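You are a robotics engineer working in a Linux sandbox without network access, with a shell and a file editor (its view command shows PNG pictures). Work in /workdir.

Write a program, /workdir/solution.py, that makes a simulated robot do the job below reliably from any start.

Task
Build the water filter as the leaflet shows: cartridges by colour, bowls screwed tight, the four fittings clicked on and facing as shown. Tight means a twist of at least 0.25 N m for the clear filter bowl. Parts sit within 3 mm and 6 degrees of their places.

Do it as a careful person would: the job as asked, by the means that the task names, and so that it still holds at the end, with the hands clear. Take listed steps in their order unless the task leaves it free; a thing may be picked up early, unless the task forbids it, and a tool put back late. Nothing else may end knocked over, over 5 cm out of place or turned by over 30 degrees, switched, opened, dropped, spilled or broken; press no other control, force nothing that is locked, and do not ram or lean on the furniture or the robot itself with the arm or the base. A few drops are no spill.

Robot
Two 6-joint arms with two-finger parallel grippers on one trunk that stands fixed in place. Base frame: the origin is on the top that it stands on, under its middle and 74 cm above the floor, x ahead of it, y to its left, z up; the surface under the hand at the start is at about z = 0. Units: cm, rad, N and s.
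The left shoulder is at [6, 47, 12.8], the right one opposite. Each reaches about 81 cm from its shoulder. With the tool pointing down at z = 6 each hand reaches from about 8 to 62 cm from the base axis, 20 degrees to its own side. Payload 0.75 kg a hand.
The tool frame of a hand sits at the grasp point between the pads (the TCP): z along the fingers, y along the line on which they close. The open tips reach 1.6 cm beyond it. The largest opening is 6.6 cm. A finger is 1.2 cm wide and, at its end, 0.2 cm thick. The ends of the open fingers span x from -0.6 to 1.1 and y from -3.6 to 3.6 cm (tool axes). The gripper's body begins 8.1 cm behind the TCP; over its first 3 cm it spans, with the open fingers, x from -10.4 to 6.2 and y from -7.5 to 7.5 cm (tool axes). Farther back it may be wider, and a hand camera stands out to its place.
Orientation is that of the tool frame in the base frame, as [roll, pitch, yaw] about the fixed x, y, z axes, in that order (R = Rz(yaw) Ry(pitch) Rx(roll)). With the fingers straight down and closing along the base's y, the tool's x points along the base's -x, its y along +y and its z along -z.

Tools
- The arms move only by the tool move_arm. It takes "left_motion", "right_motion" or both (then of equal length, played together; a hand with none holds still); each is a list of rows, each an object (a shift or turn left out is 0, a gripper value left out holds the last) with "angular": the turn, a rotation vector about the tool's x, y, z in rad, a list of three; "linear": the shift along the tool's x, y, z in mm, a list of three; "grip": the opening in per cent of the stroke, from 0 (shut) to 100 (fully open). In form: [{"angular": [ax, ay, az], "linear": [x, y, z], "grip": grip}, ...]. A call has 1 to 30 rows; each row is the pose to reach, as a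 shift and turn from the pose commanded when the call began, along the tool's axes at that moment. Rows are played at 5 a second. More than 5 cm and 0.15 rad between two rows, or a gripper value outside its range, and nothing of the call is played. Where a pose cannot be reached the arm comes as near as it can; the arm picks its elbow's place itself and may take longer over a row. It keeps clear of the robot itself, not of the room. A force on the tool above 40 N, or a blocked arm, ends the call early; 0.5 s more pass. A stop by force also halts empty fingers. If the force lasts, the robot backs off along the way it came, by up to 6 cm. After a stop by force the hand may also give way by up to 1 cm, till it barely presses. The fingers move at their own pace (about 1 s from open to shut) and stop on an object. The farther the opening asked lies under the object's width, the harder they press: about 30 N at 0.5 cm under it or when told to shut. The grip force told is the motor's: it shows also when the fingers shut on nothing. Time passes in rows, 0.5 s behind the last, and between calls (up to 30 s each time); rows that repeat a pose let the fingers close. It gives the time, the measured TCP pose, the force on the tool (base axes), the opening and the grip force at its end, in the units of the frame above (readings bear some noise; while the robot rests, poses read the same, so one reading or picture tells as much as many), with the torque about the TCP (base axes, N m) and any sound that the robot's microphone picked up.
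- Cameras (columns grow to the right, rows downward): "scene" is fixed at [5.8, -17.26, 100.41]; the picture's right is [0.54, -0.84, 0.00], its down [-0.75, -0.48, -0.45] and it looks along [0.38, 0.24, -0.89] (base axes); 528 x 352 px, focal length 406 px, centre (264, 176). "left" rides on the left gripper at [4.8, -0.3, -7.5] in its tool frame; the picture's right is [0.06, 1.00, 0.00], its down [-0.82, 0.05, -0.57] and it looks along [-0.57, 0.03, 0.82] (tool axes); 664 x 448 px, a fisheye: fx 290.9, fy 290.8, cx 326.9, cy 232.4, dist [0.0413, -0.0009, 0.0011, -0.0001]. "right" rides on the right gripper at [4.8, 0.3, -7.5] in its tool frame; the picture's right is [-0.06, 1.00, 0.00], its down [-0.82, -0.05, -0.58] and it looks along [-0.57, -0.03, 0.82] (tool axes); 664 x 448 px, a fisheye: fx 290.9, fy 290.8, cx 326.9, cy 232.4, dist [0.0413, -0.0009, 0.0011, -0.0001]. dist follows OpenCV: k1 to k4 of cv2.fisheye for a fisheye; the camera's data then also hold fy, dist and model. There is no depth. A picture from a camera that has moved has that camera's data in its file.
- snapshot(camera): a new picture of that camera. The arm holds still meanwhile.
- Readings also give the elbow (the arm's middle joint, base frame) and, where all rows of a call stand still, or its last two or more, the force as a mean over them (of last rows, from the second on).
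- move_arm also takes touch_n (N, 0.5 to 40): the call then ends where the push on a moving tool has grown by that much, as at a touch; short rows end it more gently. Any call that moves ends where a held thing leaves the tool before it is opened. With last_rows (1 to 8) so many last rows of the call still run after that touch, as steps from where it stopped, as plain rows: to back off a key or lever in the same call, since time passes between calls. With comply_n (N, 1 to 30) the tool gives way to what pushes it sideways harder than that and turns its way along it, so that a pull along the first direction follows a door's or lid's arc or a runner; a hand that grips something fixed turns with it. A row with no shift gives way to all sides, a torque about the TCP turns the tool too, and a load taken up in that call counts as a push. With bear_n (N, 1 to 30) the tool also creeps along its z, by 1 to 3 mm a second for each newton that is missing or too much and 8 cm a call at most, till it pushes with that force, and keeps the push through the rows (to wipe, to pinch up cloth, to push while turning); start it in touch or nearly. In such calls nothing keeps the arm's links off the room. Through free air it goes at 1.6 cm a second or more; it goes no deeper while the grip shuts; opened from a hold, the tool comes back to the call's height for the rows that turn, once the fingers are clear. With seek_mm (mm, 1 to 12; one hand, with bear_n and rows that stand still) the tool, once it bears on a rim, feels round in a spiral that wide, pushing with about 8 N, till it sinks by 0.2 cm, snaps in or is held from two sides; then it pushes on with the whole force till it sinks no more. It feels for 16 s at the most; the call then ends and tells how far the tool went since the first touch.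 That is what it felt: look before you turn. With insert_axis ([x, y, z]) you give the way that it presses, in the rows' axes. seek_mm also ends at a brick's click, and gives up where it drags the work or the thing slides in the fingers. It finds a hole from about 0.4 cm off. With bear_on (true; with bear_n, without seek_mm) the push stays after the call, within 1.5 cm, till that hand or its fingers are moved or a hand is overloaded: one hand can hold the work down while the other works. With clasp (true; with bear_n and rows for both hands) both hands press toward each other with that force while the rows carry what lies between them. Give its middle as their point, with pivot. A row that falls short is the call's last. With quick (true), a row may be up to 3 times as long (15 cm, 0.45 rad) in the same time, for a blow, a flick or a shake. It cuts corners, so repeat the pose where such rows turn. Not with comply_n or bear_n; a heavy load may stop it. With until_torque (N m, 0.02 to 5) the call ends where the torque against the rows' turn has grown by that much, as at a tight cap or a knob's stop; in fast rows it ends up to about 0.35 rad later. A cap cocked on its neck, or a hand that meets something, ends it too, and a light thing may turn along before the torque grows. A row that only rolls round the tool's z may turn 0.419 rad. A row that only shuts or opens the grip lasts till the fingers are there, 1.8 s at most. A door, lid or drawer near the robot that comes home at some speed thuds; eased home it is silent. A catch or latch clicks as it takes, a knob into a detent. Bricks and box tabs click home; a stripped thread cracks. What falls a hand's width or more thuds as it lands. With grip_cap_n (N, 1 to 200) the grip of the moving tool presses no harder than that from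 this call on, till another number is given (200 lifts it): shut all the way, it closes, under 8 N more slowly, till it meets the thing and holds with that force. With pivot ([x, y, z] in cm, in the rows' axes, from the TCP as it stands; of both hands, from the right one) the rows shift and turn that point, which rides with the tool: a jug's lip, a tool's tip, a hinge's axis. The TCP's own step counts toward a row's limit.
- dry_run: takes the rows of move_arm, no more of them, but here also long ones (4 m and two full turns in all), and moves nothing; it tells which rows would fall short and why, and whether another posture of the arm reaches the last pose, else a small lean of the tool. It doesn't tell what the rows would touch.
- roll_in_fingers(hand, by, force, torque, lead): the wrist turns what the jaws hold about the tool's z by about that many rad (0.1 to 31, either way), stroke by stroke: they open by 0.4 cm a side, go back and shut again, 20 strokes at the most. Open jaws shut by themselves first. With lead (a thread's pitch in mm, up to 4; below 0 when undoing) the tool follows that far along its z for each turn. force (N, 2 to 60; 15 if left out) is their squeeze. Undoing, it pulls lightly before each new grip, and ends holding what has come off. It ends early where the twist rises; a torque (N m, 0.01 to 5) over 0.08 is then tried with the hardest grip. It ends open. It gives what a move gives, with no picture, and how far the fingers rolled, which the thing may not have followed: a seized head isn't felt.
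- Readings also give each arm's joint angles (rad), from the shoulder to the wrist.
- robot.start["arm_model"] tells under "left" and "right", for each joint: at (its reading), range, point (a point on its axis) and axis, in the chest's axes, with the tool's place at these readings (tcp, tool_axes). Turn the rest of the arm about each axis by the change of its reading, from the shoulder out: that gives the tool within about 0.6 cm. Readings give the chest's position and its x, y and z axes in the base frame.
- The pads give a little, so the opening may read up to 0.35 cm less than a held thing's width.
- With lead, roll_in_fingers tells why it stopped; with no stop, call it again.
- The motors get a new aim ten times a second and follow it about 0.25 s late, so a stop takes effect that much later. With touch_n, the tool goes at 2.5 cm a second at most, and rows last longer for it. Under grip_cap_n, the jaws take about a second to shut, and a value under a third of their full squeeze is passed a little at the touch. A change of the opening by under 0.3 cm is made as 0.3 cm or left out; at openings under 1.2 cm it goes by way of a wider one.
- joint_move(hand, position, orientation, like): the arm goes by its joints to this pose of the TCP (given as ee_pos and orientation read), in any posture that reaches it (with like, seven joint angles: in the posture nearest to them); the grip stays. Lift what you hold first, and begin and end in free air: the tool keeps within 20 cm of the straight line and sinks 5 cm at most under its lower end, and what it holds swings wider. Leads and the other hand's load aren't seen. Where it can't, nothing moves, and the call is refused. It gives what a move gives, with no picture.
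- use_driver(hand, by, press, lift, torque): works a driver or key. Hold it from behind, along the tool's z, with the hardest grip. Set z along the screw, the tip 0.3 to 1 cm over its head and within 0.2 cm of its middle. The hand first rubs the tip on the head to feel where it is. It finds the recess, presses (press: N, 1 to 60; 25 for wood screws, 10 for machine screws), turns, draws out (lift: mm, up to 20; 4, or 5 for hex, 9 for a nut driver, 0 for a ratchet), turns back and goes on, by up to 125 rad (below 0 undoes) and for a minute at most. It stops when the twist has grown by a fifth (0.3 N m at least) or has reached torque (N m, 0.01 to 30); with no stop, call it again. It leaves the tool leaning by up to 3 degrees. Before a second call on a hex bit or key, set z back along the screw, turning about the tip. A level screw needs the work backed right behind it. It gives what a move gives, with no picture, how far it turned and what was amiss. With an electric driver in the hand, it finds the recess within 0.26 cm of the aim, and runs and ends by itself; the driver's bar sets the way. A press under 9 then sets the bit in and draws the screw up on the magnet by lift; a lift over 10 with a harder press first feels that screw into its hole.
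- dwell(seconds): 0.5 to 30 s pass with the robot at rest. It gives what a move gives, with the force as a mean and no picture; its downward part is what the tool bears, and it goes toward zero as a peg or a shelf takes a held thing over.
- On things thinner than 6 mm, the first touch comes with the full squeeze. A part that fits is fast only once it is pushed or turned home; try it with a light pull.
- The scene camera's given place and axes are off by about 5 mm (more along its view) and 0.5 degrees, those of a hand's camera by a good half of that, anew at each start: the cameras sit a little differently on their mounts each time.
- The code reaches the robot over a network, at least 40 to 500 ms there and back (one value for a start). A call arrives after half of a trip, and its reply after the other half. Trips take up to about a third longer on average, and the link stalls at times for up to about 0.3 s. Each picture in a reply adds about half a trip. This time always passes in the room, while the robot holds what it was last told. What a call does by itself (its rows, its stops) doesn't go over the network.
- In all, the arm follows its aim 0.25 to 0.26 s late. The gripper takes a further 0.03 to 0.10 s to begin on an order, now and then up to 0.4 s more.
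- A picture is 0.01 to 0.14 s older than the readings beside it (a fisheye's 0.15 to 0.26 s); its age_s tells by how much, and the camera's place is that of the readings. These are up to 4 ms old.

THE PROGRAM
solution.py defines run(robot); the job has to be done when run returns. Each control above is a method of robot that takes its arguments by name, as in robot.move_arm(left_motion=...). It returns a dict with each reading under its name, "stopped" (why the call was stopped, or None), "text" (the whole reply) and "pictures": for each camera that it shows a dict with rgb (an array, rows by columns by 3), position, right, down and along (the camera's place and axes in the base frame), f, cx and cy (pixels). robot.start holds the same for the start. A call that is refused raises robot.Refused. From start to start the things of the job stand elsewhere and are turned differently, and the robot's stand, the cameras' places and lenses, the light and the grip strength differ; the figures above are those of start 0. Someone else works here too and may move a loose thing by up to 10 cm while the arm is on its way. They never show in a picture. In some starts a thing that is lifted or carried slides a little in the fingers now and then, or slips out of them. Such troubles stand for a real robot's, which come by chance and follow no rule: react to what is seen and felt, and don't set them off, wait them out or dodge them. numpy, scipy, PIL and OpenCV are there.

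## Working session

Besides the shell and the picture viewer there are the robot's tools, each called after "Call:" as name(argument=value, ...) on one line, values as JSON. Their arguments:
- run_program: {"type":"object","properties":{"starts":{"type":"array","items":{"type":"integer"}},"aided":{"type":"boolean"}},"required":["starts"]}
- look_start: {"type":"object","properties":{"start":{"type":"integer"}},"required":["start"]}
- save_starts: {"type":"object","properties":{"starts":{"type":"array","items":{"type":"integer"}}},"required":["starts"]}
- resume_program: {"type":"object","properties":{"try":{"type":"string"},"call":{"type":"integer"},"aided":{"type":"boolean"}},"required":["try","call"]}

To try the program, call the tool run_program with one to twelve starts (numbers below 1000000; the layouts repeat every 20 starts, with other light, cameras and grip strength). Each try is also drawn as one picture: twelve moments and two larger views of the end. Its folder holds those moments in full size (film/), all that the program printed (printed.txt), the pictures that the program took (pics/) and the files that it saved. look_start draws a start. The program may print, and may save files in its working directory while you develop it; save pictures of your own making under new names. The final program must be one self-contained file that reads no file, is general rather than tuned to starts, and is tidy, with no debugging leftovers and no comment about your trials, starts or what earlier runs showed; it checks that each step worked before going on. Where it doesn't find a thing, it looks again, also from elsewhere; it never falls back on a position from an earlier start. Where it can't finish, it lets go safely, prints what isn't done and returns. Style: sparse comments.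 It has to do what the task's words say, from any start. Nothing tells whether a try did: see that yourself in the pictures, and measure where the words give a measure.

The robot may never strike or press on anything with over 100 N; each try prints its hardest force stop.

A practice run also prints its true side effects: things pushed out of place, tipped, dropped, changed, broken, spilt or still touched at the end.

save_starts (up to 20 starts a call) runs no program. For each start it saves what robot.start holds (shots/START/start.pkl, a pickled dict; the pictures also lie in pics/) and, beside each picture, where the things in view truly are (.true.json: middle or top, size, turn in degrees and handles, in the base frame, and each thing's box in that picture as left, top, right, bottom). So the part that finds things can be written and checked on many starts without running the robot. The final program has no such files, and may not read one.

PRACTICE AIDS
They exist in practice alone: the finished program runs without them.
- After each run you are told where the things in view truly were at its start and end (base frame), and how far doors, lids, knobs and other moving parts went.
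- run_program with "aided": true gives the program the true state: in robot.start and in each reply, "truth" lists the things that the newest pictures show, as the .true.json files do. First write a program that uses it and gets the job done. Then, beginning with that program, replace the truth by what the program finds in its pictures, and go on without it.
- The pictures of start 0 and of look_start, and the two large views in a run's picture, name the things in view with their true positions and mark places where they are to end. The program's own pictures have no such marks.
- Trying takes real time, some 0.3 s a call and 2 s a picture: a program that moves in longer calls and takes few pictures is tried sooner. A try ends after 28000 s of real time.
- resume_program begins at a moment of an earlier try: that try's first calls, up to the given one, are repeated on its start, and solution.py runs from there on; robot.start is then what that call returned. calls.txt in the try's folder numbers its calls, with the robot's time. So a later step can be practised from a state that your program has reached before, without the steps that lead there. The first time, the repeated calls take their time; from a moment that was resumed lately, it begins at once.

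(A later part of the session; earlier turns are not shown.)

```bash
cd /workdir; ls; ls src dev; wc -l src/*; nproc; free -g
```

```text
dev
pics
runs
shots
solution.py
src
start0
v
dev:
build.py
campose.py
ck.py
data.py
full.py
harness.py
kin0.py
lg.sh
lib0.py
mont.py
plans.py
plot.py
regress.py
shape.py
show.py
vis.py
which.py
x1.py
x2.py
x_drop.py
x_hyst.py
x_prep.py
x_some.py
xl.py

src:
a_geom.py
b_vision.py
c_parts.py
d_chain.py
e_arm.py
f_bench.py
g_job.py
h_hands.py
i_job.py
   69 src/a_geom.py
  324 src/b_vision.py
  152 src/c_parts.py
   48 src/d_chain.py
  218 src/e_arm.py
  183 src/f_bench.py
  137 src/g_job.py
  165 src/h_hands.py
  240 src/i_job.py
 1536 total
2
               total        used        free      shared  buff/cache   available
Mem:               3           0           3           0           0           3
Swap:              0           0           0
```

```bash
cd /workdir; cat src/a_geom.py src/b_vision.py
```

```text
from collections import namedtuple
from contextlib import suppress
from itertools import product

import cv2
import numpy as np
from scipy.spatial import ConvexHull
from scipy.spatial.transform import Rotation

X, Y, Z = np.eye(3)


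def turn(w):
    return cv2.Rodrigues(np.array(w, float))[0]


def turn_of(R):
    return Rotation.from_matrix(R).as_rotvec()


def frame(p=(0, 0, 0), R=np.eye(3)):
    T = np.eye(4)
    T[:3, :3], T[:3, 3] = R, p
    return T


def inv(T):
    return frame(-T[:3, :3].T @ T[:3, 3], T[:3, :3].T)


def carry(T, P):
    return np.asarray(P, float) @ T[:3, :3].T + T[:3, 3]


def twist(x, about=(0, 0, 0)):
    """Shift x[:3] and turn x[3:6] about a point."""
    R = turn(x[3:6])
    return frame(x[:3] + about - R @ about, R)


def unit(v):
    return v / (np.linalg.norm(v, axis=-1, keepdims=True) + 1e-12)


def norm(v):
    return float(np.linalg.norm(v))


def gap(T, goal):
    """The shift and turn from one pose to another, in the axes they are given in."""
    return np.r_[goal[:3, 3] - T[:3, 3], turn_of(goal[:3, :3] @ T[:3, :3].T)]


def upright(p, yaw=0.0):
    return frame(p, turn(Z * yaw))


def pointing(heading, lean):
    """The tool's axes with the fingers down, leaning toward a heading with the camera beneath."""
    return turn(Z * heading) @ turn(-Y * lean) @ np.diag([-1.0, 1, -1])


def heading_of(T):
    """Where a part or a hand faces, in degrees, going by its y axis."""
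    return float(np.degrees(np.arctan2(-T[0, 1], T[1, 1])))


def tilt_of(T):
    return float(np.degrees(np.arccos(np.clip(T[2, 2], -1, 1))))


class Solid:
    """A convex piece of one colour."""

    def __init__(self, points, colour=None, weight=1.0):
        hull = ConvexHull(points)
        self.colour, self.weight = colour, weight
        self.points = hull.points[hull.vertices]
        self.centre = (self.points.min(0) + self.points.max(0)) / 2
        self.radius = np.linalg.norm(self.points - self.centre, axis=1).max()
        self.planes, face = np.unique(hull.equations.round(6), axis=0, return_inverse=True)
        face = face.ravel()
        f, k = np.nonzero(face[:, None] < face[hull.neighbors])
        self.faces = np.c_[face[f], face[hull.neighbors[f, k]]]
        self.a = hull.points[hull.simplices[f, (k + 1) % 3]]
        self.b = hull.points[hull.simplices[f, (k + 2) % 3]]

    def outline(self, eye, step):
        """Points on the silhouette, `step` radians apart, with their outward normals."""
        front = self.planes[:, :3] @ eye + self.planes[:, 3] > 0
        rim = front[self.faces[:, 0]] != front[self.faces[:, 1]]
        a, b = self.a[rim], self.b[rim]
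        n = np.cross(a - eye, b - eye)
        span = np.arctan2(np.linalg.norm(n, axis=1), np.sum((a - eye) * (b - eye), axis=1))
        n = unit(n) * np.sign(n @ (eye - self.centre))[:, None]
        run = np.cumsum(span)
        at = np.arange(step / 2, span.sum(), max(step, span.sum() / 160))
        i = np.searchsorted(run, at)
        return b[i] + (a[i] - b[i]) * ((run[i] - at) / span[i])[:, None], n[i]

    def hit(self, eye, rays):
        """Distance along each ray at which it enters the piece."""
        depth = np.full(len(rays), np.inf)
        to = self.centre - eye
        near = np.nonzero(to @ to - np.maximum(rays @ to, 0) ** 2 < self.radius ** 2)[0]
        slope = rays[near] @ self.planes[:, :3].T + 1e-12
        t = -(self.planes[:, :3] @ eye + self.planes[:, 3]) / slope
        enter = np.where(slope < 0, t, 0).max(1)
        through = enter < np.where(slope > 0, t, np.inf).min(1)
        depth[near[through]] = enter[through]
        return depth


def lathe(profile, colour=None, at=(0, 0, 0), axis=Z, weight=1.0, sides=32):
    """A convex solid of revolution from (radius, height) pairs."""
    u = unit(np.cross(axis, X if abs(axis[0]) < 0.9 else Y))
    a = np.arange(sides)[:, None] * 2 * np.pi / sides
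    circle = np.cos(a) * u + np.sin(a) * np.cross(axis, u)
    return Solid(np.vstack([circle * r + axis * h + at for r, h in profile]), colour, weight)


def block(low, high, colour=None, bevel=0.0, weight=1.0):
    """A box; a bevel rounds its edges."""
    signs = np.array([[x, y, z] for x in (-1, 1) for y in (-1, 1) for z in (-1, 1)])
    middle, half = np.add(low, high) / 2, np.subtract(high, low) / 2 - bevel
    ball = unit(np.array([[x, y, z] for x in (0, 1) for y in (0, 1) for z in (0, 1)][1:], float))
    return Solid(np.vstack([middle + s * (half + bevel * ball) for s in signs]), colour, weight)


class Tube:
    """A round bar along a path."""

    def __init__(self, path, radius, colour, weight=1.0):
        run = np.r_[0, np.cumsum(np.linalg.norm(np.diff(path, axis=0), axis=1))]
        at = np.arange(0, run[-1], radius / 2)
        self.path = np.array([np.interp(at, run, c) for c in np.transpose(path)]).T
        self.along = unit(np.gradient(self.path, axis=0))
        self.radius, self.colour, self.weight = radius, colour, weight
        self.points = np.vstack([self.path[::4] + side * radius * axis for axis in (X, Y, Z) for side in (1, -1)])

    def outline(self, eye, step):
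        stride = max(1, round(2 * step * norm(self.path[0] - eye) / self.radius))
        path = self.path[::stride]
        across = unit(np.cross(self.along[::stride], path - eye))
        back = self.radius * (eye - path) / np.sum((eye - path) ** 2, axis=1, keepdims=True)
        n = unit(np.vstack([back + across, back - across]))
        return np.vstack([path, path]) + self.radius * n, n

    def hit(self, eye, rays):
        to = self.path - eye
        ahead = rays @ to.T
        inside = self.radius ** 2 - np.sum(to ** 2, axis=1) + ahead ** 2
        return np.where((inside > 0) & (ahead > 0), ahead - np.sqrt(np.abs(inside)), np.inf).min(1)


COLOURS = {
    'red': (lambda r, g, b: r - np.maximum(g, b), 0.5),
    'blue': (lambda r, g, b: b - r, 0.45),
    'band': (lambda r, g, b: b - r, 0.2),
    'yellow': (lambda r, g, b: (r + g) / 2 - b, 0.35),
    'green': (lambda r, g, b: g - r, 0.25),
    'dark': (lambda r, g, b: -np.maximum(np.maximum(r, g), b), None),
    'mirror': (lambda r, g, b: -g, None),
    'white': (lambda r, g, b: 1.5 * np.minimum(np.minimum(r, g), b), None),
    'glass': (lambda r, g, b: 2 * (b - r), None),
    'grey': (lambda r, g, b: 5 * (r + b - 2 * g), None),
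    'chrome': (lambda r, g, b: g + b, None),
}
FAINT = {'glass': 1.5, 'grey': 1.0, 'chrome': 2.5}  # for these, any contrast counts as an edge


class View:
    """A picture with its camera; `read` is the camera's pose as the robot tells it."""

    def __init__(self, picture):
        self.rgb = np.asarray(picture['rgb'], np.float32)
        self.size = np.array(self.rgb.shape[1::-1])
        axes = np.array([picture[k] for k in ('right', 'down', 'along')], float).T
        self.read = frame(picture['position'], Rotation.from_matrix(axes).as_matrix())
        self.f = np.array([picture['f'], picture.get('fy', picture['f'])])
        self.c = np.array([picture['cx'], picture['cy']]) - 0.5
        self.dist = picture.get('dist')
        self.fisheye = picture.get('model') == 'fisheye'
        self.slopes = {}

    def bend(self, angle):
        if not self.fisheye:
            return np.tan(np.minimum(angle, 1.5))
        return angle * np.polyval(np.r_[self.dist[::-1], 1], angle ** 2)

    def pixel(self, P):
        off = np.hypot(P[..., 0], P[..., 1]) + 1e-12
        return P[..., :2] * (self.bend(np.arctan2(off, P[..., 2])) / off)[..., None] * self.f + self.c

    def ray(self, uv):
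        xy = (np.asarray(uv, float) - self.c) / self.f
        table = np.linspace(0, 1.5, 600)
        angle = np.interp(np.linalg.norm(xy, axis=-1), self.bend(table), table)[..., None]
        return np.concatenate([unit(xy) * np.sin(angle), np.cos(angle)], axis=-1)

    def inside(self, uv, margin=4):
        ok = np.all((uv > margin) & (uv < self.size - 1 - margin), axis=-1)
        return ok & (np.linalg.norm(uv - self.c, axis=-1) < self.size[0] / 2 - 8) if self.fisheye else ok

    def sample(self, uv):
        uv = uv.astype(np.float32)
        return cv2.remap(self.rgb, uv[..., 0], uv[..., 1], cv2.INTER_LINEAR, borderMode=cv2.BORDER_REPLICATE)

    def shade(self, colour, rgb=None):
        """How much each pixel is of a colour."""
        rgb = np.log((self.rgb if rgb is None else rgb) + 12)
        return COLOURS[colour][0](rgb[..., 0], rgb[..., 1], rgb[..., 2])

    def slope(self, colour):
        """The blurred gradient of a colour."""
        if colour not in self.slopes:
            shade, least = self.shade(colour), COLOURS[colour][1]
            shade = cv2.GaussianBlur(np.clip(shade, 0.3 * least, 1.5 * least) if least else shade, (0, 0), 1.8)
            self.slopes[colour] = np.dstack([cv2.Sobel(shade, cv2.CV_32F, *d) for d in ((1, 0), (0, 1))])
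        return self.slopes[colour]


def first_hit(scene, rays):
    """For rays of the camera: the depth and colour of the first piece of the scene they meet."""
    depth, colour = np.full(len(rays), np.inf), np.full(len(rays), '', object)
    for pieces, T in scene:
        eye, local = inv(T)[:3, 3], rays @ T[:3, :3]
        for piece in pieces:
            d = piece.hit(eye, local)
            nearer = d < depth
            depth[nearer], colour[nearer] = d[nearer], piece.colour
    return depth, colour


class Edges:
    """The visible outline of a model at pose T in the camera's frame."""

    def __init__(self, view, pieces, T, others=(), spacing=3.0):
        self.view = view
        eye = inv(T)[:3, 3]
        found = [(*p.outline(eye, spacing / view.f[0]), i) for i, p in enumerate(pieces) if p.colour and p.weight]
        P, N = np.vstack([f[0] for f in found]), np.vstack([f[1] for f in found])
        index = np.concatenate([np.full(len(f[0]), f[2]) for f in found])
        colour = np.array([p.colour for p in pieces], object)[index]
        Pc, Nc = carry(T, P), N @ T[:3, :3].T
        uv, depth = view.pixel(Pc), np.linalg.norm(Pc, axis=1)
        scene = [(pieces, T), *others]
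        _, colour_in = first_hit(scene, unit(unit(Pc) - 2 * Nc / view.f[0]))
        depth_on, _ = first_hit(scene, unit(unit(Pc) + 0.3 * Nc / view.f[0]))
        depth_out, colour_out = first_hit(scene, unit(unit(Pc) + 3 * Nc / view.f[0]))
        seen = view.inside(uv) & (colour_in == colour) & (colour_out != colour) & (depth_on > depth - 0.05)
        seen &= (depth_out > depth) | (np.not_equal(colour_out, None) & (depth_out > depth - 0.5))
        seen &= (colour != 'glass') | (colour_out != 'band')
        along = view.pixel(Pc + 0.01 * unit(np.cross(Pc, Nc))) - uv
        normal = unit(along[:, ::-1] * [1, -1])
        normal *= np.sign(np.sum(normal * (view.pixel(Pc + 0.01 * Nc) - uv), axis=1))[:, None]
        self.P, self.uv, self.normal = P[seen], uv[seen], normal[seen]
        self.colour, self.index = colour[seen], index[seen]
        self.weight = np.array([p.weight for p in pieces])[self.index]

    def response(self, uv, reach):
        """Strength of an edge of the right kind at whole pixels along each normal."""
        steps = np.arange(-reach - 2, reach + 3)
        line = uv[:, None] + steps[:, None] * self.normal[:, None]
        side = self.normal[:, None, ::-1] * [1, -1]
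        rgb = sum(self.view.sample(line + k * side) for k in (-1, 0, 1)) / 3
        change = np.linalg.norm(rgb[:, 2:] - rgb[:, :-2], axis=2)
        score = np.zeros((len(uv), 2 * reach + 1))
        for colour in set(self.colour):
            mine = self.colour == colour
            shade, least = self.view.shade(colour, rgb[mine]), COLOURS[colour][1]
            score[mine] = shade[:, :-4] - shade[:, 4:]
            if colour == 'grey':
                change[mine] = 0.6 * change[mine] + 70 * np.maximum(shade[:, :-2] - shade[:, 2:], 0)
            if colour in FAINT:
                light = np.log(rgb[mine] + 12)
                contrast = FAINT[colour] * np.abs(light[:, :-4] - light[:, 4:]).max(2)
                score[mine] = contrast + np.maximum(score[mine], 0) * (colour != 'chrome')
            if least:
                score[mine] *= np.clip(2 * shade[:, :-4] / least - 1, 0, 1) * np.clip(1.5 - shade[:, 4:] / np.maximum(shade[:, :-4], 0.01), 0.5, 1)
        return np.clip(score, 0, 0.6) * self.view.inside(line[:, 2:-2], 2), change

    def search(self, reach):
        """Looks along each normal for the edge; keeps its pixel and how sure it is."""
        score, change = self.response(self.uv, reach)
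        left, mid, right = change[:, :-2], change[:, 1:-1], change[:, 2:]
        offset = np.arange(-reach, reach + 1)
        peak = score * (mid >= left) * (mid > right) * np.clip(mid / 12, 0, 1) * (mid / (mid.max(1, keepdims=True) + 1e-6)) ** 0.3
        i, k = np.arange(len(score)), np.argmax(peak * np.exp(-0.5 * (offset / reach) ** 2), axis=1)
        fine = 0.5 * (left[i, k] - right[i, k]) / np.minimum(left[i, k] - 2 * mid[i, k] + right[i, k], -1e-6)
        self.found = self.uv + (offset[k] + np.clip(fine, -0.5, 0.5))[:, None] * self.normal
        self.sure = np.clip((peak[i, k] - 0.08) / 0.2, 0, 1)

    def tinted(self):
        """Where a piece that has no hue shows one."""
        hue = np.ptp(np.log(self.view.sample((self.uv - 3 * self.normal)[None])[0] + 12), axis=1)
        return (hue > 0.45) & np.isin(self.colour, ('dark', 'white', 'grey'))

    def pixels(self, T):
        return self.view.pixel(carry(T, self.P))

    def misfit(self, T):
        return np.sum((self.pixels(T) - self.found) * self.normal, axis=1)

    def support(self, uv):
        """For each of many placings of the outline: the share of it that lies on edges."""
        uv, score = uv.astype(np.float32), np.zeros(len(uv))
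        for colour in set(self.colour):
            mine = self.colour == colour
            slope = cv2.remap(self.view.slope(colour), uv[:, mine, 0], uv[:, mine, 1], cv2.INTER_NEAREST)
            fall = -np.sum(slope * self.normal[mine], axis=2)
            score += np.clip(2.5 * (np.abs(fall) if colour == 'chrome' else fall), 0, 1) @ self.weight[mine]
        return score / (self.weight.sum() + 5)


class Fit:
    """Lays a model on a picture's edges.

    place(x) is its pose in the camera's frame, for `size` unknowns x of unit spread;
    others(T) lists what else is in view when it stands at T.
    """

    def __init__(self, view, pieces, place, size, others):
        self.place = place

        def edges(spacing):
            T = place(self.x)
            return Edges(view, pieces, T, others(T), spacing)

        results = []
        for rough in (True, False):
            self.x, self.cov = np.zeros(size), np.eye(size)
            if rough:
                self.scatter(edges(5.0))
            for reach in (6, 4, 3, 2):
                outline = edges(3.0)
                if len(outline.P) < 10:
                    break
                self.refine(outline, reach)
            good = np.zeros(len(outline.P), bool)
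            if len(good) >= 10:
                good = (np.abs(outline.misfit(place(self.x))) < 1.2) & (outline.sure > 0.3) & ~outline.tinted()
            count = good @ outline.weight
            results.append((count / max(outline.weight.sum(), 1), count, self.x, self.cov, outline, good))
            if results[-1][0] > 0.85:
                break
        self.share, self.count, self.x, self.cov, self.edges, self.good = max(results, key=lambda r: r[0] * r[1])

    def slopes(self, measure):
        now = measure(self.place(self.x))
        return now, np.array([measure(self.place(self.x + 1e-3 * d)) - now for d in np.eye(len(self.x))]) / 1e-3

    def scatter(self, edges):
        """Tries many placings along the unknowns that move the outline most."""
        if len(edges.P) < 6:
            return
        uv, J = self.slopes(edges.pixels)
        ways, size, _ = np.linalg.svd(J.reshape(len(J), -1), full_matrices=False)
        ways = ways[:, size > 0.7 * np.sqrt(len(uv))]
        J, best, random = np.tensordot(ways.T, J, 1), np.zeros((1, ways.shape[1])), np.random.default_rng(0)
        for scale, count in ((1.3, 4000), (0.35, 1500), (0.12, 800)):
            tries = best[random.integers(len(best), size=count)] + scale * random.normal(size=(count, len(J)))
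            tries = np.vstack([best, tries])
            score = edges.support(uv + np.tensordot(tries, J, 1)) - 0.004 * np.sum(tries ** 2, axis=1)
            best = tries[np.argsort(-score)[:20]]
        self.x = ways @ best[0]

    def refine(self, edges, reach):
        edges.search(reach)
        r, J = self.slopes(edges.misfit)
        step, least = np.zeros(len(J)), max(0.6, reach / 4)
        for width in np.geomspace(reach, least, 6):
            w = edges.sure * edges.weight / (1 + ((r + step @ J) / width) ** 2) ** 2 / (2 * least) ** 2
            self.cov = np.linalg.inv((J * w) @ J.T + np.eye(len(J)))
            step = -self.cov @ (J @ (w * r) + self.x)
        self.x = self.x + step


def scan(view, camera, pieces, cells, size, others):
    """The best supported pose in each cell of a level grid, the best first."""
    found = []
    for cell in cells:
        T = inv(camera) @ cell
        if not view.inside(view.pixel(T[:3, 3]), 0):
            continue
        edges = Edges(view, pieces, T, others, spacing=4.0)
        if len(edges.P) < 12:
            continue
        steps = np.linspace(-size / 2, size / 2, int(size * view.f[0] / norm(T[:3, 3]) / 3) + 2)
        shifts = np.array([[x, y, 0] for x in steps for y in steps])
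        score = edges.support(view.pixel(carry(T, edges.P) + (shifts @ camera[:3, :3])[:, None]))
        found.append((score.max(), frame(shifts[score.argmax()]) @ cell))
    return sorted(found, key=lambda f: -f[0])
```

```bash
cd /workdir; cat src/c_parts.py src/d_chain.py src/e_arm.py
```

```text
class Grip:
    """Where a part is taken: the pads close on `width` at `point`, and the tips go `dip` beyond it.

    The hand comes from one of the `sides`; with one of the `leans` it can take the part straight to its seat.
    """

    def __init__(self, point, width, dip, sides=range(-180, 180, 10), leans=range(0, 51, 5), wall=0.0):
        self.point, self.width, self.dip, self.sides, self.leans = np.array(point, float), width, dip, sides, leans
        self.wall = wall  # how far to the side of the point the pads close
        self.opening = min(STROKE, width + (1.3 if wall else 1.8))
        self.pieces, self.play = None, np.array([1, 0.4, 1, 0.12, 0.3, 0.12])  # how it shows and shifts in the fingers

    def hand(self, side, lean):
        """The hand's pose in the part's frame."""
        R, slant = pointing(np.radians(side), np.radians(lean)), np.radians(min(abs(lean), 50))
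        depth = max(1.55 - (self.dip - 0.5 * np.sin(slant)) / np.cos(slant), 0.3)
        return frame(self.point - R @ [0.25 + 0.13 * depth, -self.wall, depth], R)


class Kind:
    """A sort of part. Its frame stands under its middle, with x away from the robot when it is fitted."""

    def __init__(self, name, pieces, posts, grips=(), ups=(Z,), rest=frame(), stand=(), mouth=1.3,
                 faces=False, squeeze=200, pushes=(6,), pushed_at=None, clarity=0.55):
        self.name, self.pieces, self.grips, self.faces = name, pieces, grips, faces
        self.posts = np.array(posts, float)  # upright cylinders round it: x, y, radius, top
        self.stand = np.array(stand, float).reshape(-1, 4)  # the same for what it rests on in the kit
        self.rest = rest  # how it stands in the kit
        self.ups = unit(np.array(ups, float))  # the directions that can point up when it has fallen
        self.mouth = mouth  # how high over its seat it meets what takes it
        self.squeeze, self.pushes = squeeze, pushes  # the forces with which it is held and pushed on
        self.clarity = clarity  # the share of its outline that has to be seen
        self.points = np.vstack([piece.points for piece in pieces])
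        self.middle = (self.points.min(0) + self.points.max(0)) / 2
        self.top = self.points[:, 2].max()
        self.pushed_at = pushed_at or (self.top, 0)  # the height and the opening at which fingertips push it home

    def heights(self, T):
        z = carry(T, self.points)[:, 2]
        return z.min(), z.max()

    def laid(self, R, spot):
        """Its pose when it is turned by R and touches down with its middle over a spot."""
        return frame(spot - R @ self.middle * [1, 1, 0] - Z * self.heights(frame(R=R))[0], R)

    def falls(self):
        """The ways in which it can lie."""
        for up in self.ups:
            R = turn(unit(np.cross(up, Z) + 1e-6 * Y) * np.arccos(up[2]))
            count = 1 if abs(up[2]) == 1 and not self.faces else 18
            yield from (turn(Z * 2 * np.pi * k / count) @ R for k in range(count))


def cartridge(colour, name):
    return Kind(name + ' cartridge', [
        lathe([(1.84, 0), (1.84, 0.62)], 'white', weight=0.3),
        lathe([(1.8, 0.62), (1.8, 7.2)], colour),
        lathe([(1.84, 7.2), (1.84, 7.8)], 'white'),
        lathe([(0.6, 7.8), (0.6, 7.81)], 'dark'),
    ], [(0, 0, 1.85, 7.8)], [Grip((0, 0, 6.2), 3.62, 1.5)], (Z, X),
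        mouth=1.9, pushes=(6, 12, 20, 28), pushed_at=(7.8, 2.0))


STROKE = 6.6
CIRCLE = np.array([[np.cos(a), np.sin(a), 0] for a in np.linspace(0, 2 * np.pi, 49)])
ARCH = CIRCLE[:25, [0, 2, 1]]
NECK = np.vstack([2.2 * Z, 2.33 * ARCH[:13] + [-2.33, 0, 8.12], 1.35 * ARCH[12:] + [-3.84, 0, 9.1], [-5.19, 0, 8]])
PEG = [(0, 0, 0.45, 1.3)]
FRONT, FLANK, ANY_LEAN = (0, 180), (-90, 90), sorted(range(-50, 51, 5), key=abs)

RING = Kind('seal ring', [
    Tube(2.62 * CIRCLE + 0.24 * Z, 0.24, 'red'),
], [(0, 0, 2.9, 0.5)], [Grip((0, 0, 0.24), 0.48, 0.7, wall=2.62)], rest=frame(0.74 * Z), mouth=1.45, squeeze=10,
    stand=[(x, y, 0.3, 0.74) for x in np.linspace(-2.8, 2.8, 12) for y in (-0.8, 0.8)])
CARTRIDGES = {'yellow': cartridge('yellow', 'yellow'), 'dark': cartridge('dark', 'black'), 'green': cartridge('green', 'green')}
PLUG = Kind('end plug', [
    lathe([(0.45, 0), (0.55, 0.2), (0.55, 1.04)], 'blue', weight=0.3),
    lathe([(1.49, 1.04), (1.49, 1.32), (1.41, 1.4)], 'blue'),
    lathe([(0.79, 1.4), (0.79, 2.3), (0.69, 2.4)], 'blue'),
], [(0, 0, 1.5, 2.4)], [Grip((0, 0, 2.0), 1.58, 0.5), Grip((0, 0, 1.2), 2.98, 0.8, leans=())],
    (Z, (0.74, 0, 0.67), (0.82, 0, -0.57), -Z), frame(0.1 * Z), [(0, 0, 1, 1.14)], 1.1, pushes=(6, 12, 20, 28))
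BOWL = Kind('bowl', [
    lathe([(2.9, 0), (2.9, 2.0)], 'band', sides=48),
    lathe([(2.75, 2.0), (2.7, 9.03), (2.4, 9.51), (1.7, 9.72)], 'glass', sides=48),
], [(0, 0, 2.9, 9.6)], [Grip((0, 0, 8.0), 5.4, 1.3, leans=range(0, 36, 5))], (Z, X, -Z), mouth=9.5)
ELBOW = Kind('inlet elbow', [
    lathe([(0.98, 0), (0.98, 2.92), (0.7, 3.2)], 'grey'),
    lathe([(0.8, 0), (0.8, 2.6)], 'grey', 2.4 * Z, Y),
    lathe([(0.64, 2.6), (0.64, 2.9)], 'blue', 2.4 * Z, Y),
], [(0, 0, 1, 3.2), (0, 2.0, 0.9, 3.2)], [Grip((0, 0.8, 2.4), 3.6, 1.2, FRONT, ANY_LEAN)],
    (Z, X, -X), stand=PEG, faces=True)
GAUGE = Kind('gauge', [
    lathe([(0.98, 0), (0.98, 2.1)], 'dark'),
    lathe([(1.56, 0.81), (1.69, 0.68), (1.69, -0.66), (1.56, -0.79)], 'dark', 3.7 * Z, X),
    lathe([(1.49, -0.79), (1.49, -0.84)], 'white', 3.7 * Z, X),
], [(0, 0.8, 1, 5.4), (0, -0.8, 1, 5.4)],
    [Grip((0, 0, 3.7), 3.38, 1.2, FRONT, ANY_LEAN), Grip((0, 0, 3.7), 1.65, 1.2, FLANK, ())],
    (Z, X, -X, (0, 1, 0.2), (0, -1, 0.2)), stand=PEG, faces=True)
LEVER = Kind('lever', [
    lathe([(0.975, 0), (0.975, 2.14)], 'red'),
    block((-3.4, -0.49, 2.0), (0.9, 0.49, 3.0), 'red', 0.29),
], [(0, 0, 1, 3), (-2.4, 0, 1, 3)],
    [Grip((0, 0, 1.5), 1.95, 1.0, FRONT, ANY_LEAN), Grip((-1.22, 0, 2.5), 4.33, 0.8, FLANK, ())],
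    (Z, (0.14, 1, 0), (0.14, -1, 0), -Z), stand=PEG, faces=True)
SPOUT = Kind('spout', [
    lathe([(0.98, 0), (0.98, 2.1)]),
    lathe([(0.91, 2.1), (0.91, 2.2)], 'mirror', weight=3),  # its shoulder mirrors the gripper
    Tube(NECK, 0.47, 'chrome'),
], [(0, 0, 1, 11), (-2.6, 0, 1, 11), (-5.2, 0, 1, 11)],
    [Grip((0, 0, 3.75), 0.94, 1.3, (180,), (-5, -10, -15, 0)), Grip((0, 0, 4.5), 0.94, 0.8, FLANK, (-50, -45, 45, 50))],
    (Y, -Y), frame(0.1 * Z, turn((0.015, -0.097, -0.05))), PEG,
    faces=True, pushes=(3,), pushed_at=(2.2, 1.15), clarity=0.45)
SPOUT.grips[0].pieces = [*SPOUT.pieces[:2], Tube(NECK, 0.47, None)]
SPOUT.grips[0].play = np.array([1, 0.15, 0.3, 0.01, 0.01, 0.01])

SLAB = 2.6
SOCKETS = [np.array([2.4, y, SLAB]) for y in (8.6, 0, -8.6)]
PINS = {kind: np.array([-4.41, y, SLAB]) for kind, y in ((ELBOW, 11.6), (GAUGE, 4.3), (LEVER, -4.3), (SPOUT, -11.6))}
BASE = Kind('base', [
    block((-6.4, -13.8, 0.25), (6.4, 13.8, SLAB), 'white', 0.35, 0.5),
    *[block(s + [-5.007, -1.293, -0.01], s + [-3.313, 1.293, 0.01], c) for s, c in zip(SOCKETS, CARTRIDGES)],
    *[lathe([(0.487, 0), (0.487, 1.08), (0.365, 1.29)], 'yellow', p) for p in PINS.values()],
    *[lathe([(2.3, 0), (2.3, 1.4)], 'white', s, weight=0) for s in SOCKETS],
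    *[lathe([(1.94, 1.415), (1.94, 1.425)], 'dark', s, weight=0.4) for s in SOCKETS],
], [(x, y, 3.4, SLAB) for x in (-3.5, 3.5) for y in np.linspace(-11, 11, 6)]
    + [(*s[:2], 2.3, SLAB + 1.9) for s in SOCKETS] + [(*p[:2], 0.5, SLAB + 1.3) for p in PINS.values()])

STEPS = [
    *[(RING, frame(SOCKETS[k]), f'socket {k + 1}') for k in (2, 1, 0)],
    *[(list(CARTRIDGES.values())[k], frame(SOCKETS[k]), f'socket {k + 1}') for k in (2, 1, 0)],
    *[(PLUG, frame(SOCKETS[k] + 6.82 * Z), f'cartridge {k + 1}') for k in (2, 1, 0)],
    *[(BOWL, frame(SOCKETS[k] + 0.4 * Z), f'socket {k + 1}') for k in (0, 1, 2)],
    *[(kind, frame(PINS[kind]), 'its pin') for kind in (GAUGE, ELBOW, LEVER, SPOUT)],
]

FINGER = [
    (np.array([[0.945, 0.03, 1.552], [0.915, 0.18, 1.5], [-0.049, -0.007, 1.465], [1.692, 2.073, -2.5],
               [-1.47, 0.381, -2.5], [2.0, 0.15, -2.5], [-1.17, 1.2, -2.5]]), 'dark'),
    (np.array([[2.3, 0.1, -2.2], [2.0, 2.2, -2.2], [-1.5, 0.25, -2.2], [3.4, 0.1, -5.2], [-2.8, 0.55, -5.4],
               [3.4, 2.6, -5.2], [2.2, 2.6, -8], [-2.8, 0.55, -8], [-2.8, 2.6, -8], [2.2, 0.5, -8]]), None),
]
TIP = np.array([(x, y, z) for y in (0, 0.25) for x, z in ((0.95, 1.55), (0.6, 1.52), (0.3, 1.5), (-0.05, 1.47), (1.05, 1.15),
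                                                          (-0.2, 1.07), (1.15, 0.75), (-0.35, 0.67), (1.35, 0), (-0.6, 0))])
SHANK = np.vstack([FINGER[0][0][3:], FINGER[1][0]])
HOUSING = np.array([(x, y, -8.1) for x in (-2.2, 2.2) for y in np.linspace(-7.5, 7.5, 9)]
                   + [(x, y, z) for x, z in ((6.2, -8.3), (5.2, -7.2)) for y in (-1, 1)]
                   + [(x, y, z) for x, z in ((-10.4, -12), (-8.8, -10.5), (-6, -11), (-3.5, -9.3), (2.6, -12), (2.6, -16))
                      for y in (-2.4, 0, 2.4)])


def fingers(opening):
    return [Solid((points + Y * opening / 2) * [1, side, 1], colour) for side in (1, -1) for points, colour in FINGER]
JOINTS = [0, 1, 3, 4, 5, 6]
ARM_SCALE = np.array([1, 1, 1, 20, 20, 20])


class Chain:
    """The geometry of one arm."""

    def __init__(self, start, side):
        model = start['arm_model'][side]
        chest = frame(start['chest position'], Rotation.from_matrix(np.transpose(start['chest axes'])).as_matrix())
        self.at, self.range = np.array(model['at'])[JOINTS], np.array(model['range'])[JOINTS]
        self.point = carry(chest, np.array(model['point'])[JOINTS])
        self.axis = unit(np.array(model['axis'])[JOINTS] @ chest[:3, :3].T)
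        self.tool = chest @ frame(model['tcp'], Rotation.from_matrix(np.transpose(model['tool_axes'])).as_matrix())
        self.shoulder = self.point[1]

    def links(self, q):
        R, t, points, axes = np.eye(3), np.zeros(3), [], []
        for axis, point, angle in zip(self.axis, self.point, q - self.at):
            points.append(R @ point + t)
            axes.append(R @ axis)
            R = R @ turn(axis * angle)
            t = points[-1] - R @ point
        return frame(t, R) @ self.tool, np.array(points), np.array(axes)

    def pose(self, q):
        return self.links(q)[0]

    def jacobian(self, q):
        T, points, axes = self.links(q)
        return T, np.vstack([np.cross(axes, T[:3, 3] - points).T, axes.T])

    def solve(self, goal, q):
        """The joint angles near q that come closest to a pose, and by how much they miss it."""
        for _ in range(60):
            T, J = self.jacobian(q)
            miss, J = ARM_SCALE * gap(T, goal), ARM_SCALE[:, None] * J
            if norm(miss) < 1e-3:
                break
            step = np.linalg.solve(J.T @ J + 0.2 * np.eye(6), J.T @ miss)
            q = np.clip(q + step * min(1, 0.4 / np.abs(step).max()), *self.range.T)
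        return q, norm(miss)

    def load(self, q):
        """About what the arm's weight asks of the shoulder and the elbow, in N m."""
        T, p, axes = self.links(q)
        middles = np.array([0.25 * p[1] + 0.75 * p[2], (p[2] + p[4]) / 2, 0.55 * p[4] + 0.45 * T[:3, 3]])
        return np.array([np.sum(np.cross(middles[k - 1:] - p[k], -0.077 * Z) @ axes[k]) for k in (1, 2)])
MAT = 1.0

# Joint friction: how far each joint trails its aim, and the least step worth breaking it loose for.
TRAIL = np.array([2.2, 5.0, 6.5, 2.5, 5.5, 3.5]) * 1e-3
LEAST = np.array([0.6, 1.0, 1.0, 1.5, 1.5, 3.0]) * 1e-3
STIFFNESS = np.array([300, 240, 350, 80, 130, 80]) * 100  # N cm per rad


class Trouble(Exception):
    """A step didn't go as it should."""


class Refused(Trouble):
    """The robot would not make a move."""


def sounds(reply):
    return reply.get('text', '').partition('heard:')[2].partition('\n')[0]


class Arm:
    """One arm. Poses of its hand are those of the real fingers, not of the readings."""

    def __init__(self, robot, side, errors):
        self.robot, self.side, self.sign = robot, side, 1 if side == 'left' else -1
        self.chain, self.x, self.snapped = Chain(robot.start, side), errors, False
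        self.take(robot.start)
        self.aim, self.aim_known = self.q, False
        self.bias = np.zeros((2, 6))
        self.told_mount = inv(self.chain.pose(self.q)) @ View(robot.start['pictures'][side]).read
        self.mount, self.mount_share = self.told_mount, 0
        self.width, self.held, self.grasp, self.hold = STROKE, None, None, None
        self.looked_from = np.zeros(3)

    def take(self, reply):
        def read(name):
            return np.array(reply[f'{self.side}_{name}'], float)

        tool = frame(read('ee_pos'), Rotation.from_euler('xyz', read('orientation')).as_matrix())
        self.q = self.chain.solve(tool, read('joint angles')[JOINTS])[0]
        self.opening, self.force, self.torque = float(read('opening')), read('wrist_force'), read('torque')
        self.reply, self.stopped = reply, reply.get('stopped') or ''
        self.snapped |= 'snap' in sounds(reply)

    def camera(self, q, x=None):
        x = self.x if x is None else x
        return twist(x[6:12], self.chain.shoulder) @ self.chain.pose(q + x[:6]) @ self.told_mount @ twist(x[12:18] + x[18:])

    def hand(self):
        return self.camera(self.q) @ inv(self.mount)

    def joints(self, hand, q):
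        """The readings at which the hand has a pose, and by how much that is out of reach."""
        x = self.x
        tool = inv(twist(x[6:12], self.chain.shoulder)) @ hand @ self.mount @ inv(self.told_mount @ twist(x[12:18] + x[18:]))
        true, miss = self.chain.solve(tool, q + x[:6])
        return true - x[:6], miss

    def outward(self, point):
        """The heading from the shoulder to a point."""
        to = point - self.chain.shoulder
        return float(np.degrees(np.arctan2(to[1], to[0])))

    def roll(self, hand):
        return (heading_of(hand) - self.outward(hand[:3, 3]) + 180) % 360 - 180

    def reaches(self, hand, bend=0.6):
        to = hand[:3, 3] - 20 * hand[:3, 2] - self.chain.shoulder
        if not 17 < norm(to) < 60:
            return False
        waist = np.pi / 2 + self.sign * np.arctan2(to[1], to[0])
        q, miss = self.joints(hand, np.array([waist, 0.3, 1.3, 0, 1.2, -np.radians(self.roll(hand))]))
        return miss < 0.05 and q[2] > bend and np.all((q > self.chain.range[:, 0] + 0.1) & (q < self.chain.range[:, 1] - 0.1))

    def lag(self, q, way):
        """Where the joints come to rest, relative to their aims, after moving in the given ways."""
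        load = self.chain.load(q)[0]
        middle, trail = self.bias.mean(0), TRAIL + (self.bias[0] - self.bias[1]) / 2
        middle[1:3] += 3.1e-3 * load + 3e-3, 6e-3
        trail[1] += 2.05e-3 * abs(load)
        return middle - way * trail

    def call(self, control, **how):
        """Runs a control that leaves the motors' aim unknown."""
        try:
            self.take(getattr(self.robot, control)(**how))
        except self.robot.Refused as refusal:
            raise Refused(f'a move was refused ({refusal})')
        self.aim, self.aim_known = self.q - self.lag(self.q, 0), False
        if self.held and ('left the tool' in self.stopped or self.opening < min(self.grasp.width - 0.45, 0.7 * self.grasp.width)):
            thing = self.let_go()
            raise Trouble(f'the {thing.kind.name} left the fingers')
        return self.reply

    def let_go(self):
        thing, self.held = self.held, None
        thing.place(self.hand() @ self.hold)
        return thing

    def send(self, aims, **how):
        """Plays joint aims; tells whether all were played."""
        poses = [self.chain.pose(self.aim)]
        for aim in aims:
            last, step = poses[-1], gap(poses[-1], self.chain.pose(aim))
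            parts = int(max(norm(step[:3]) / 4.8, norm(step[3:]) / 0.145)) + 1
            poses += [twist(step * (k + 1) / parts, last[:3, 3]) @ last for k in range(parts)]
        for first in range(0, len(poses) - 1, 30):
            steps = [inv(poses[first]) @ T for T in poses[first + 1:first + 31]]
            rows = [{'linear': (10 * T[:3, 3]).tolist(), 'angular': turn_of(T[:3, :3]).tolist(),
                     'grip': 100 * self.width / STROKE} for T in steps]
            known = self.aim_known
            reply = self.call('move_arm', **{self.side + '_motion': rows}, **how)
            if reply['stopped'] or 'out of reach' in reply['text'] or 'bear_n' in how:
                return False
            self.aim, self.aim_known = aims[-1], known
        return True

    def jump(self, aim):
        """In free air: sets the motors' aim outright."""
        T = self.chain.pose(aim)
        try:
            self.call('joint_move', hand=self.side, position=T[:3, 3].tolist(), like=np.insert(aim, 2, 0).tolist(),
                      orientation=Rotation.from_matrix(T[:3, :3]).as_euler('xyz').tolist())
        except Refused:
            self.send([aim] * 2)
        else:
            self.aim, self.aim_known = aim, True
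        if self.stopped:
            self.aim, self.aim_known = self.q - self.lag(self.q, 0), False
            raise Trouble(f'the {self.side} hand met something')

    def learn(self, goal, way, gain):
        off = gain * np.clip(self.q - goal, -0.012, 0.012) * (np.abs(way) == 1)
        self.bias += off * np.array([1 - 0.5 * way, 1 + 0.5 * way])

    def course(self, hands):
        """The aims that lead the hand through poses against the joints' friction; where and how the joints arrive."""
        q, way, aims = self.q, np.zeros(6), []
        for hand in hands:
            goal, miss = self.joints(hand, q)
            if miss > 0.5:
                raise Trouble(f'the {self.side} arm cannot reach {hand[:3, 3].round()}')
            way, q = np.clip(way + (goal - q) / (2 * LEAST), -1, 1), goal
            aims.append(q - self.lag(q, way))
        return aims, q, way

    def follow(self, hands, free=True, **how):
        aims, q, way = self.course(hands)
        done = self.send(aims + aims[-1:] * 2 + [q - self.lag(q, 0)], **how)
        if done and free:
            self.learn(q, way, 0.1)
        return done

    def give(self, q, force, torque=0.0):
        """How far the joints yield when the hand pushes straight down and twists about the upright."""
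        return self.chain.jacobian(q)[1].T @ np.r_[-force * Z, 100 * torque * Z] / STIFFNESS

    def press(self, goal, force):
        """Pushes straight down toward a pose, up to a force, and eases off again."""
        start = self.hand()
        shares = np.linspace(0, 1, 9)[1:]
        aims, q, _ = self.course([twist(gap(start, goal) * s, start[:3, 3]) @ start for s in shares])
        give, rest = self.give(q, force), q - self.lag(q, 0)
        rising = [aim + s * give for aim, s in zip(aims, shares)]
        return self.send(rising + rising[-1:] * 3 + [rest + give / 2, rest])

    def move(self, *goals, step=2.0, **how):
        """Moves in straight lines, easing in and out."""
        hands = [self.hand()]
        for goal in goals:
            start, way = hands[-1], gap(hands[-1], goal)
            rows = max(norm(way[:3]) / step, norm(way[3:]) / 0.09)
            shares = np.linspace(0, 1, int(1.25 * rows) + 2)[1:]
            shares -= 0.08 * np.sin(2 * np.pi * shares)
            hands += [twist(way * s, start[:3, 3]) @ start for s in shares]
        return self.follow(hands[1:], **how)

    def settle(self, goal, within, point=(0, 0, 0), tries=4):
        """In free air: nudges the hand till a point that rides with it is where the goal puts it."""
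        for nudges in range(tries + 1):
            hand = self.hand()
            off = carry(goal, point) - carry(hand, point)
            there = norm(off[:2]) < within * (1 + nudges / 4) and abs(off[2]) < 0.1 + within and norm(gap(hand, goal)[3:]) < 0.02
            if there or nudges == tries:
                break
            q = self.joints(goal, self.q)[0]
            way = np.sign(q - self.q) * (np.abs(q - self.q) > LEAST)
            self.jump(q - self.lag(q, way))
            self.learn(q, way, 0.2)
        if nudges:
            self.jump(self.q - self.lag(self.q, 0))
        return there

    def regain(self):
        if not self.aim_known:
            self.jump(self.aim)

    def relax(self):
        self.send([self.q - self.lag(self.q, 0)] * 2)

    def grip(self, width, force=200):
        self.width = float(np.clip(width, 0, STROKE))
        self.send([self.aim] * 3, grip_cap_n=force)

    def look(self):
        reply = self.robot.snapshot(camera=self.side)
        view = View(reply['pictures'][self.side])
        self.snapped |= 'snap' in sounds(reply)
        self.q = view.q = self.chain.solve(view.read @ inv(self.told_mount), self.q)[0]
        view.arm, view.fingers = self, fingers(self.opening)
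        return view

    def find_fingers(self, view):
        """Measures where the camera sits on the hand."""
        spread = np.array([0.3, 0.3, 0.35, 0.005, 0.005, 0.005])
        fit = Fit(view, view.fingers, lambda x: twist(x * spread) @ inv(self.told_mount), 6, lambda T: [])
        if fit.share > max(self.mount_share, 0.8):
            self.mount, self.mount_share = inv(fit.place(fit.x)), fit.share
```

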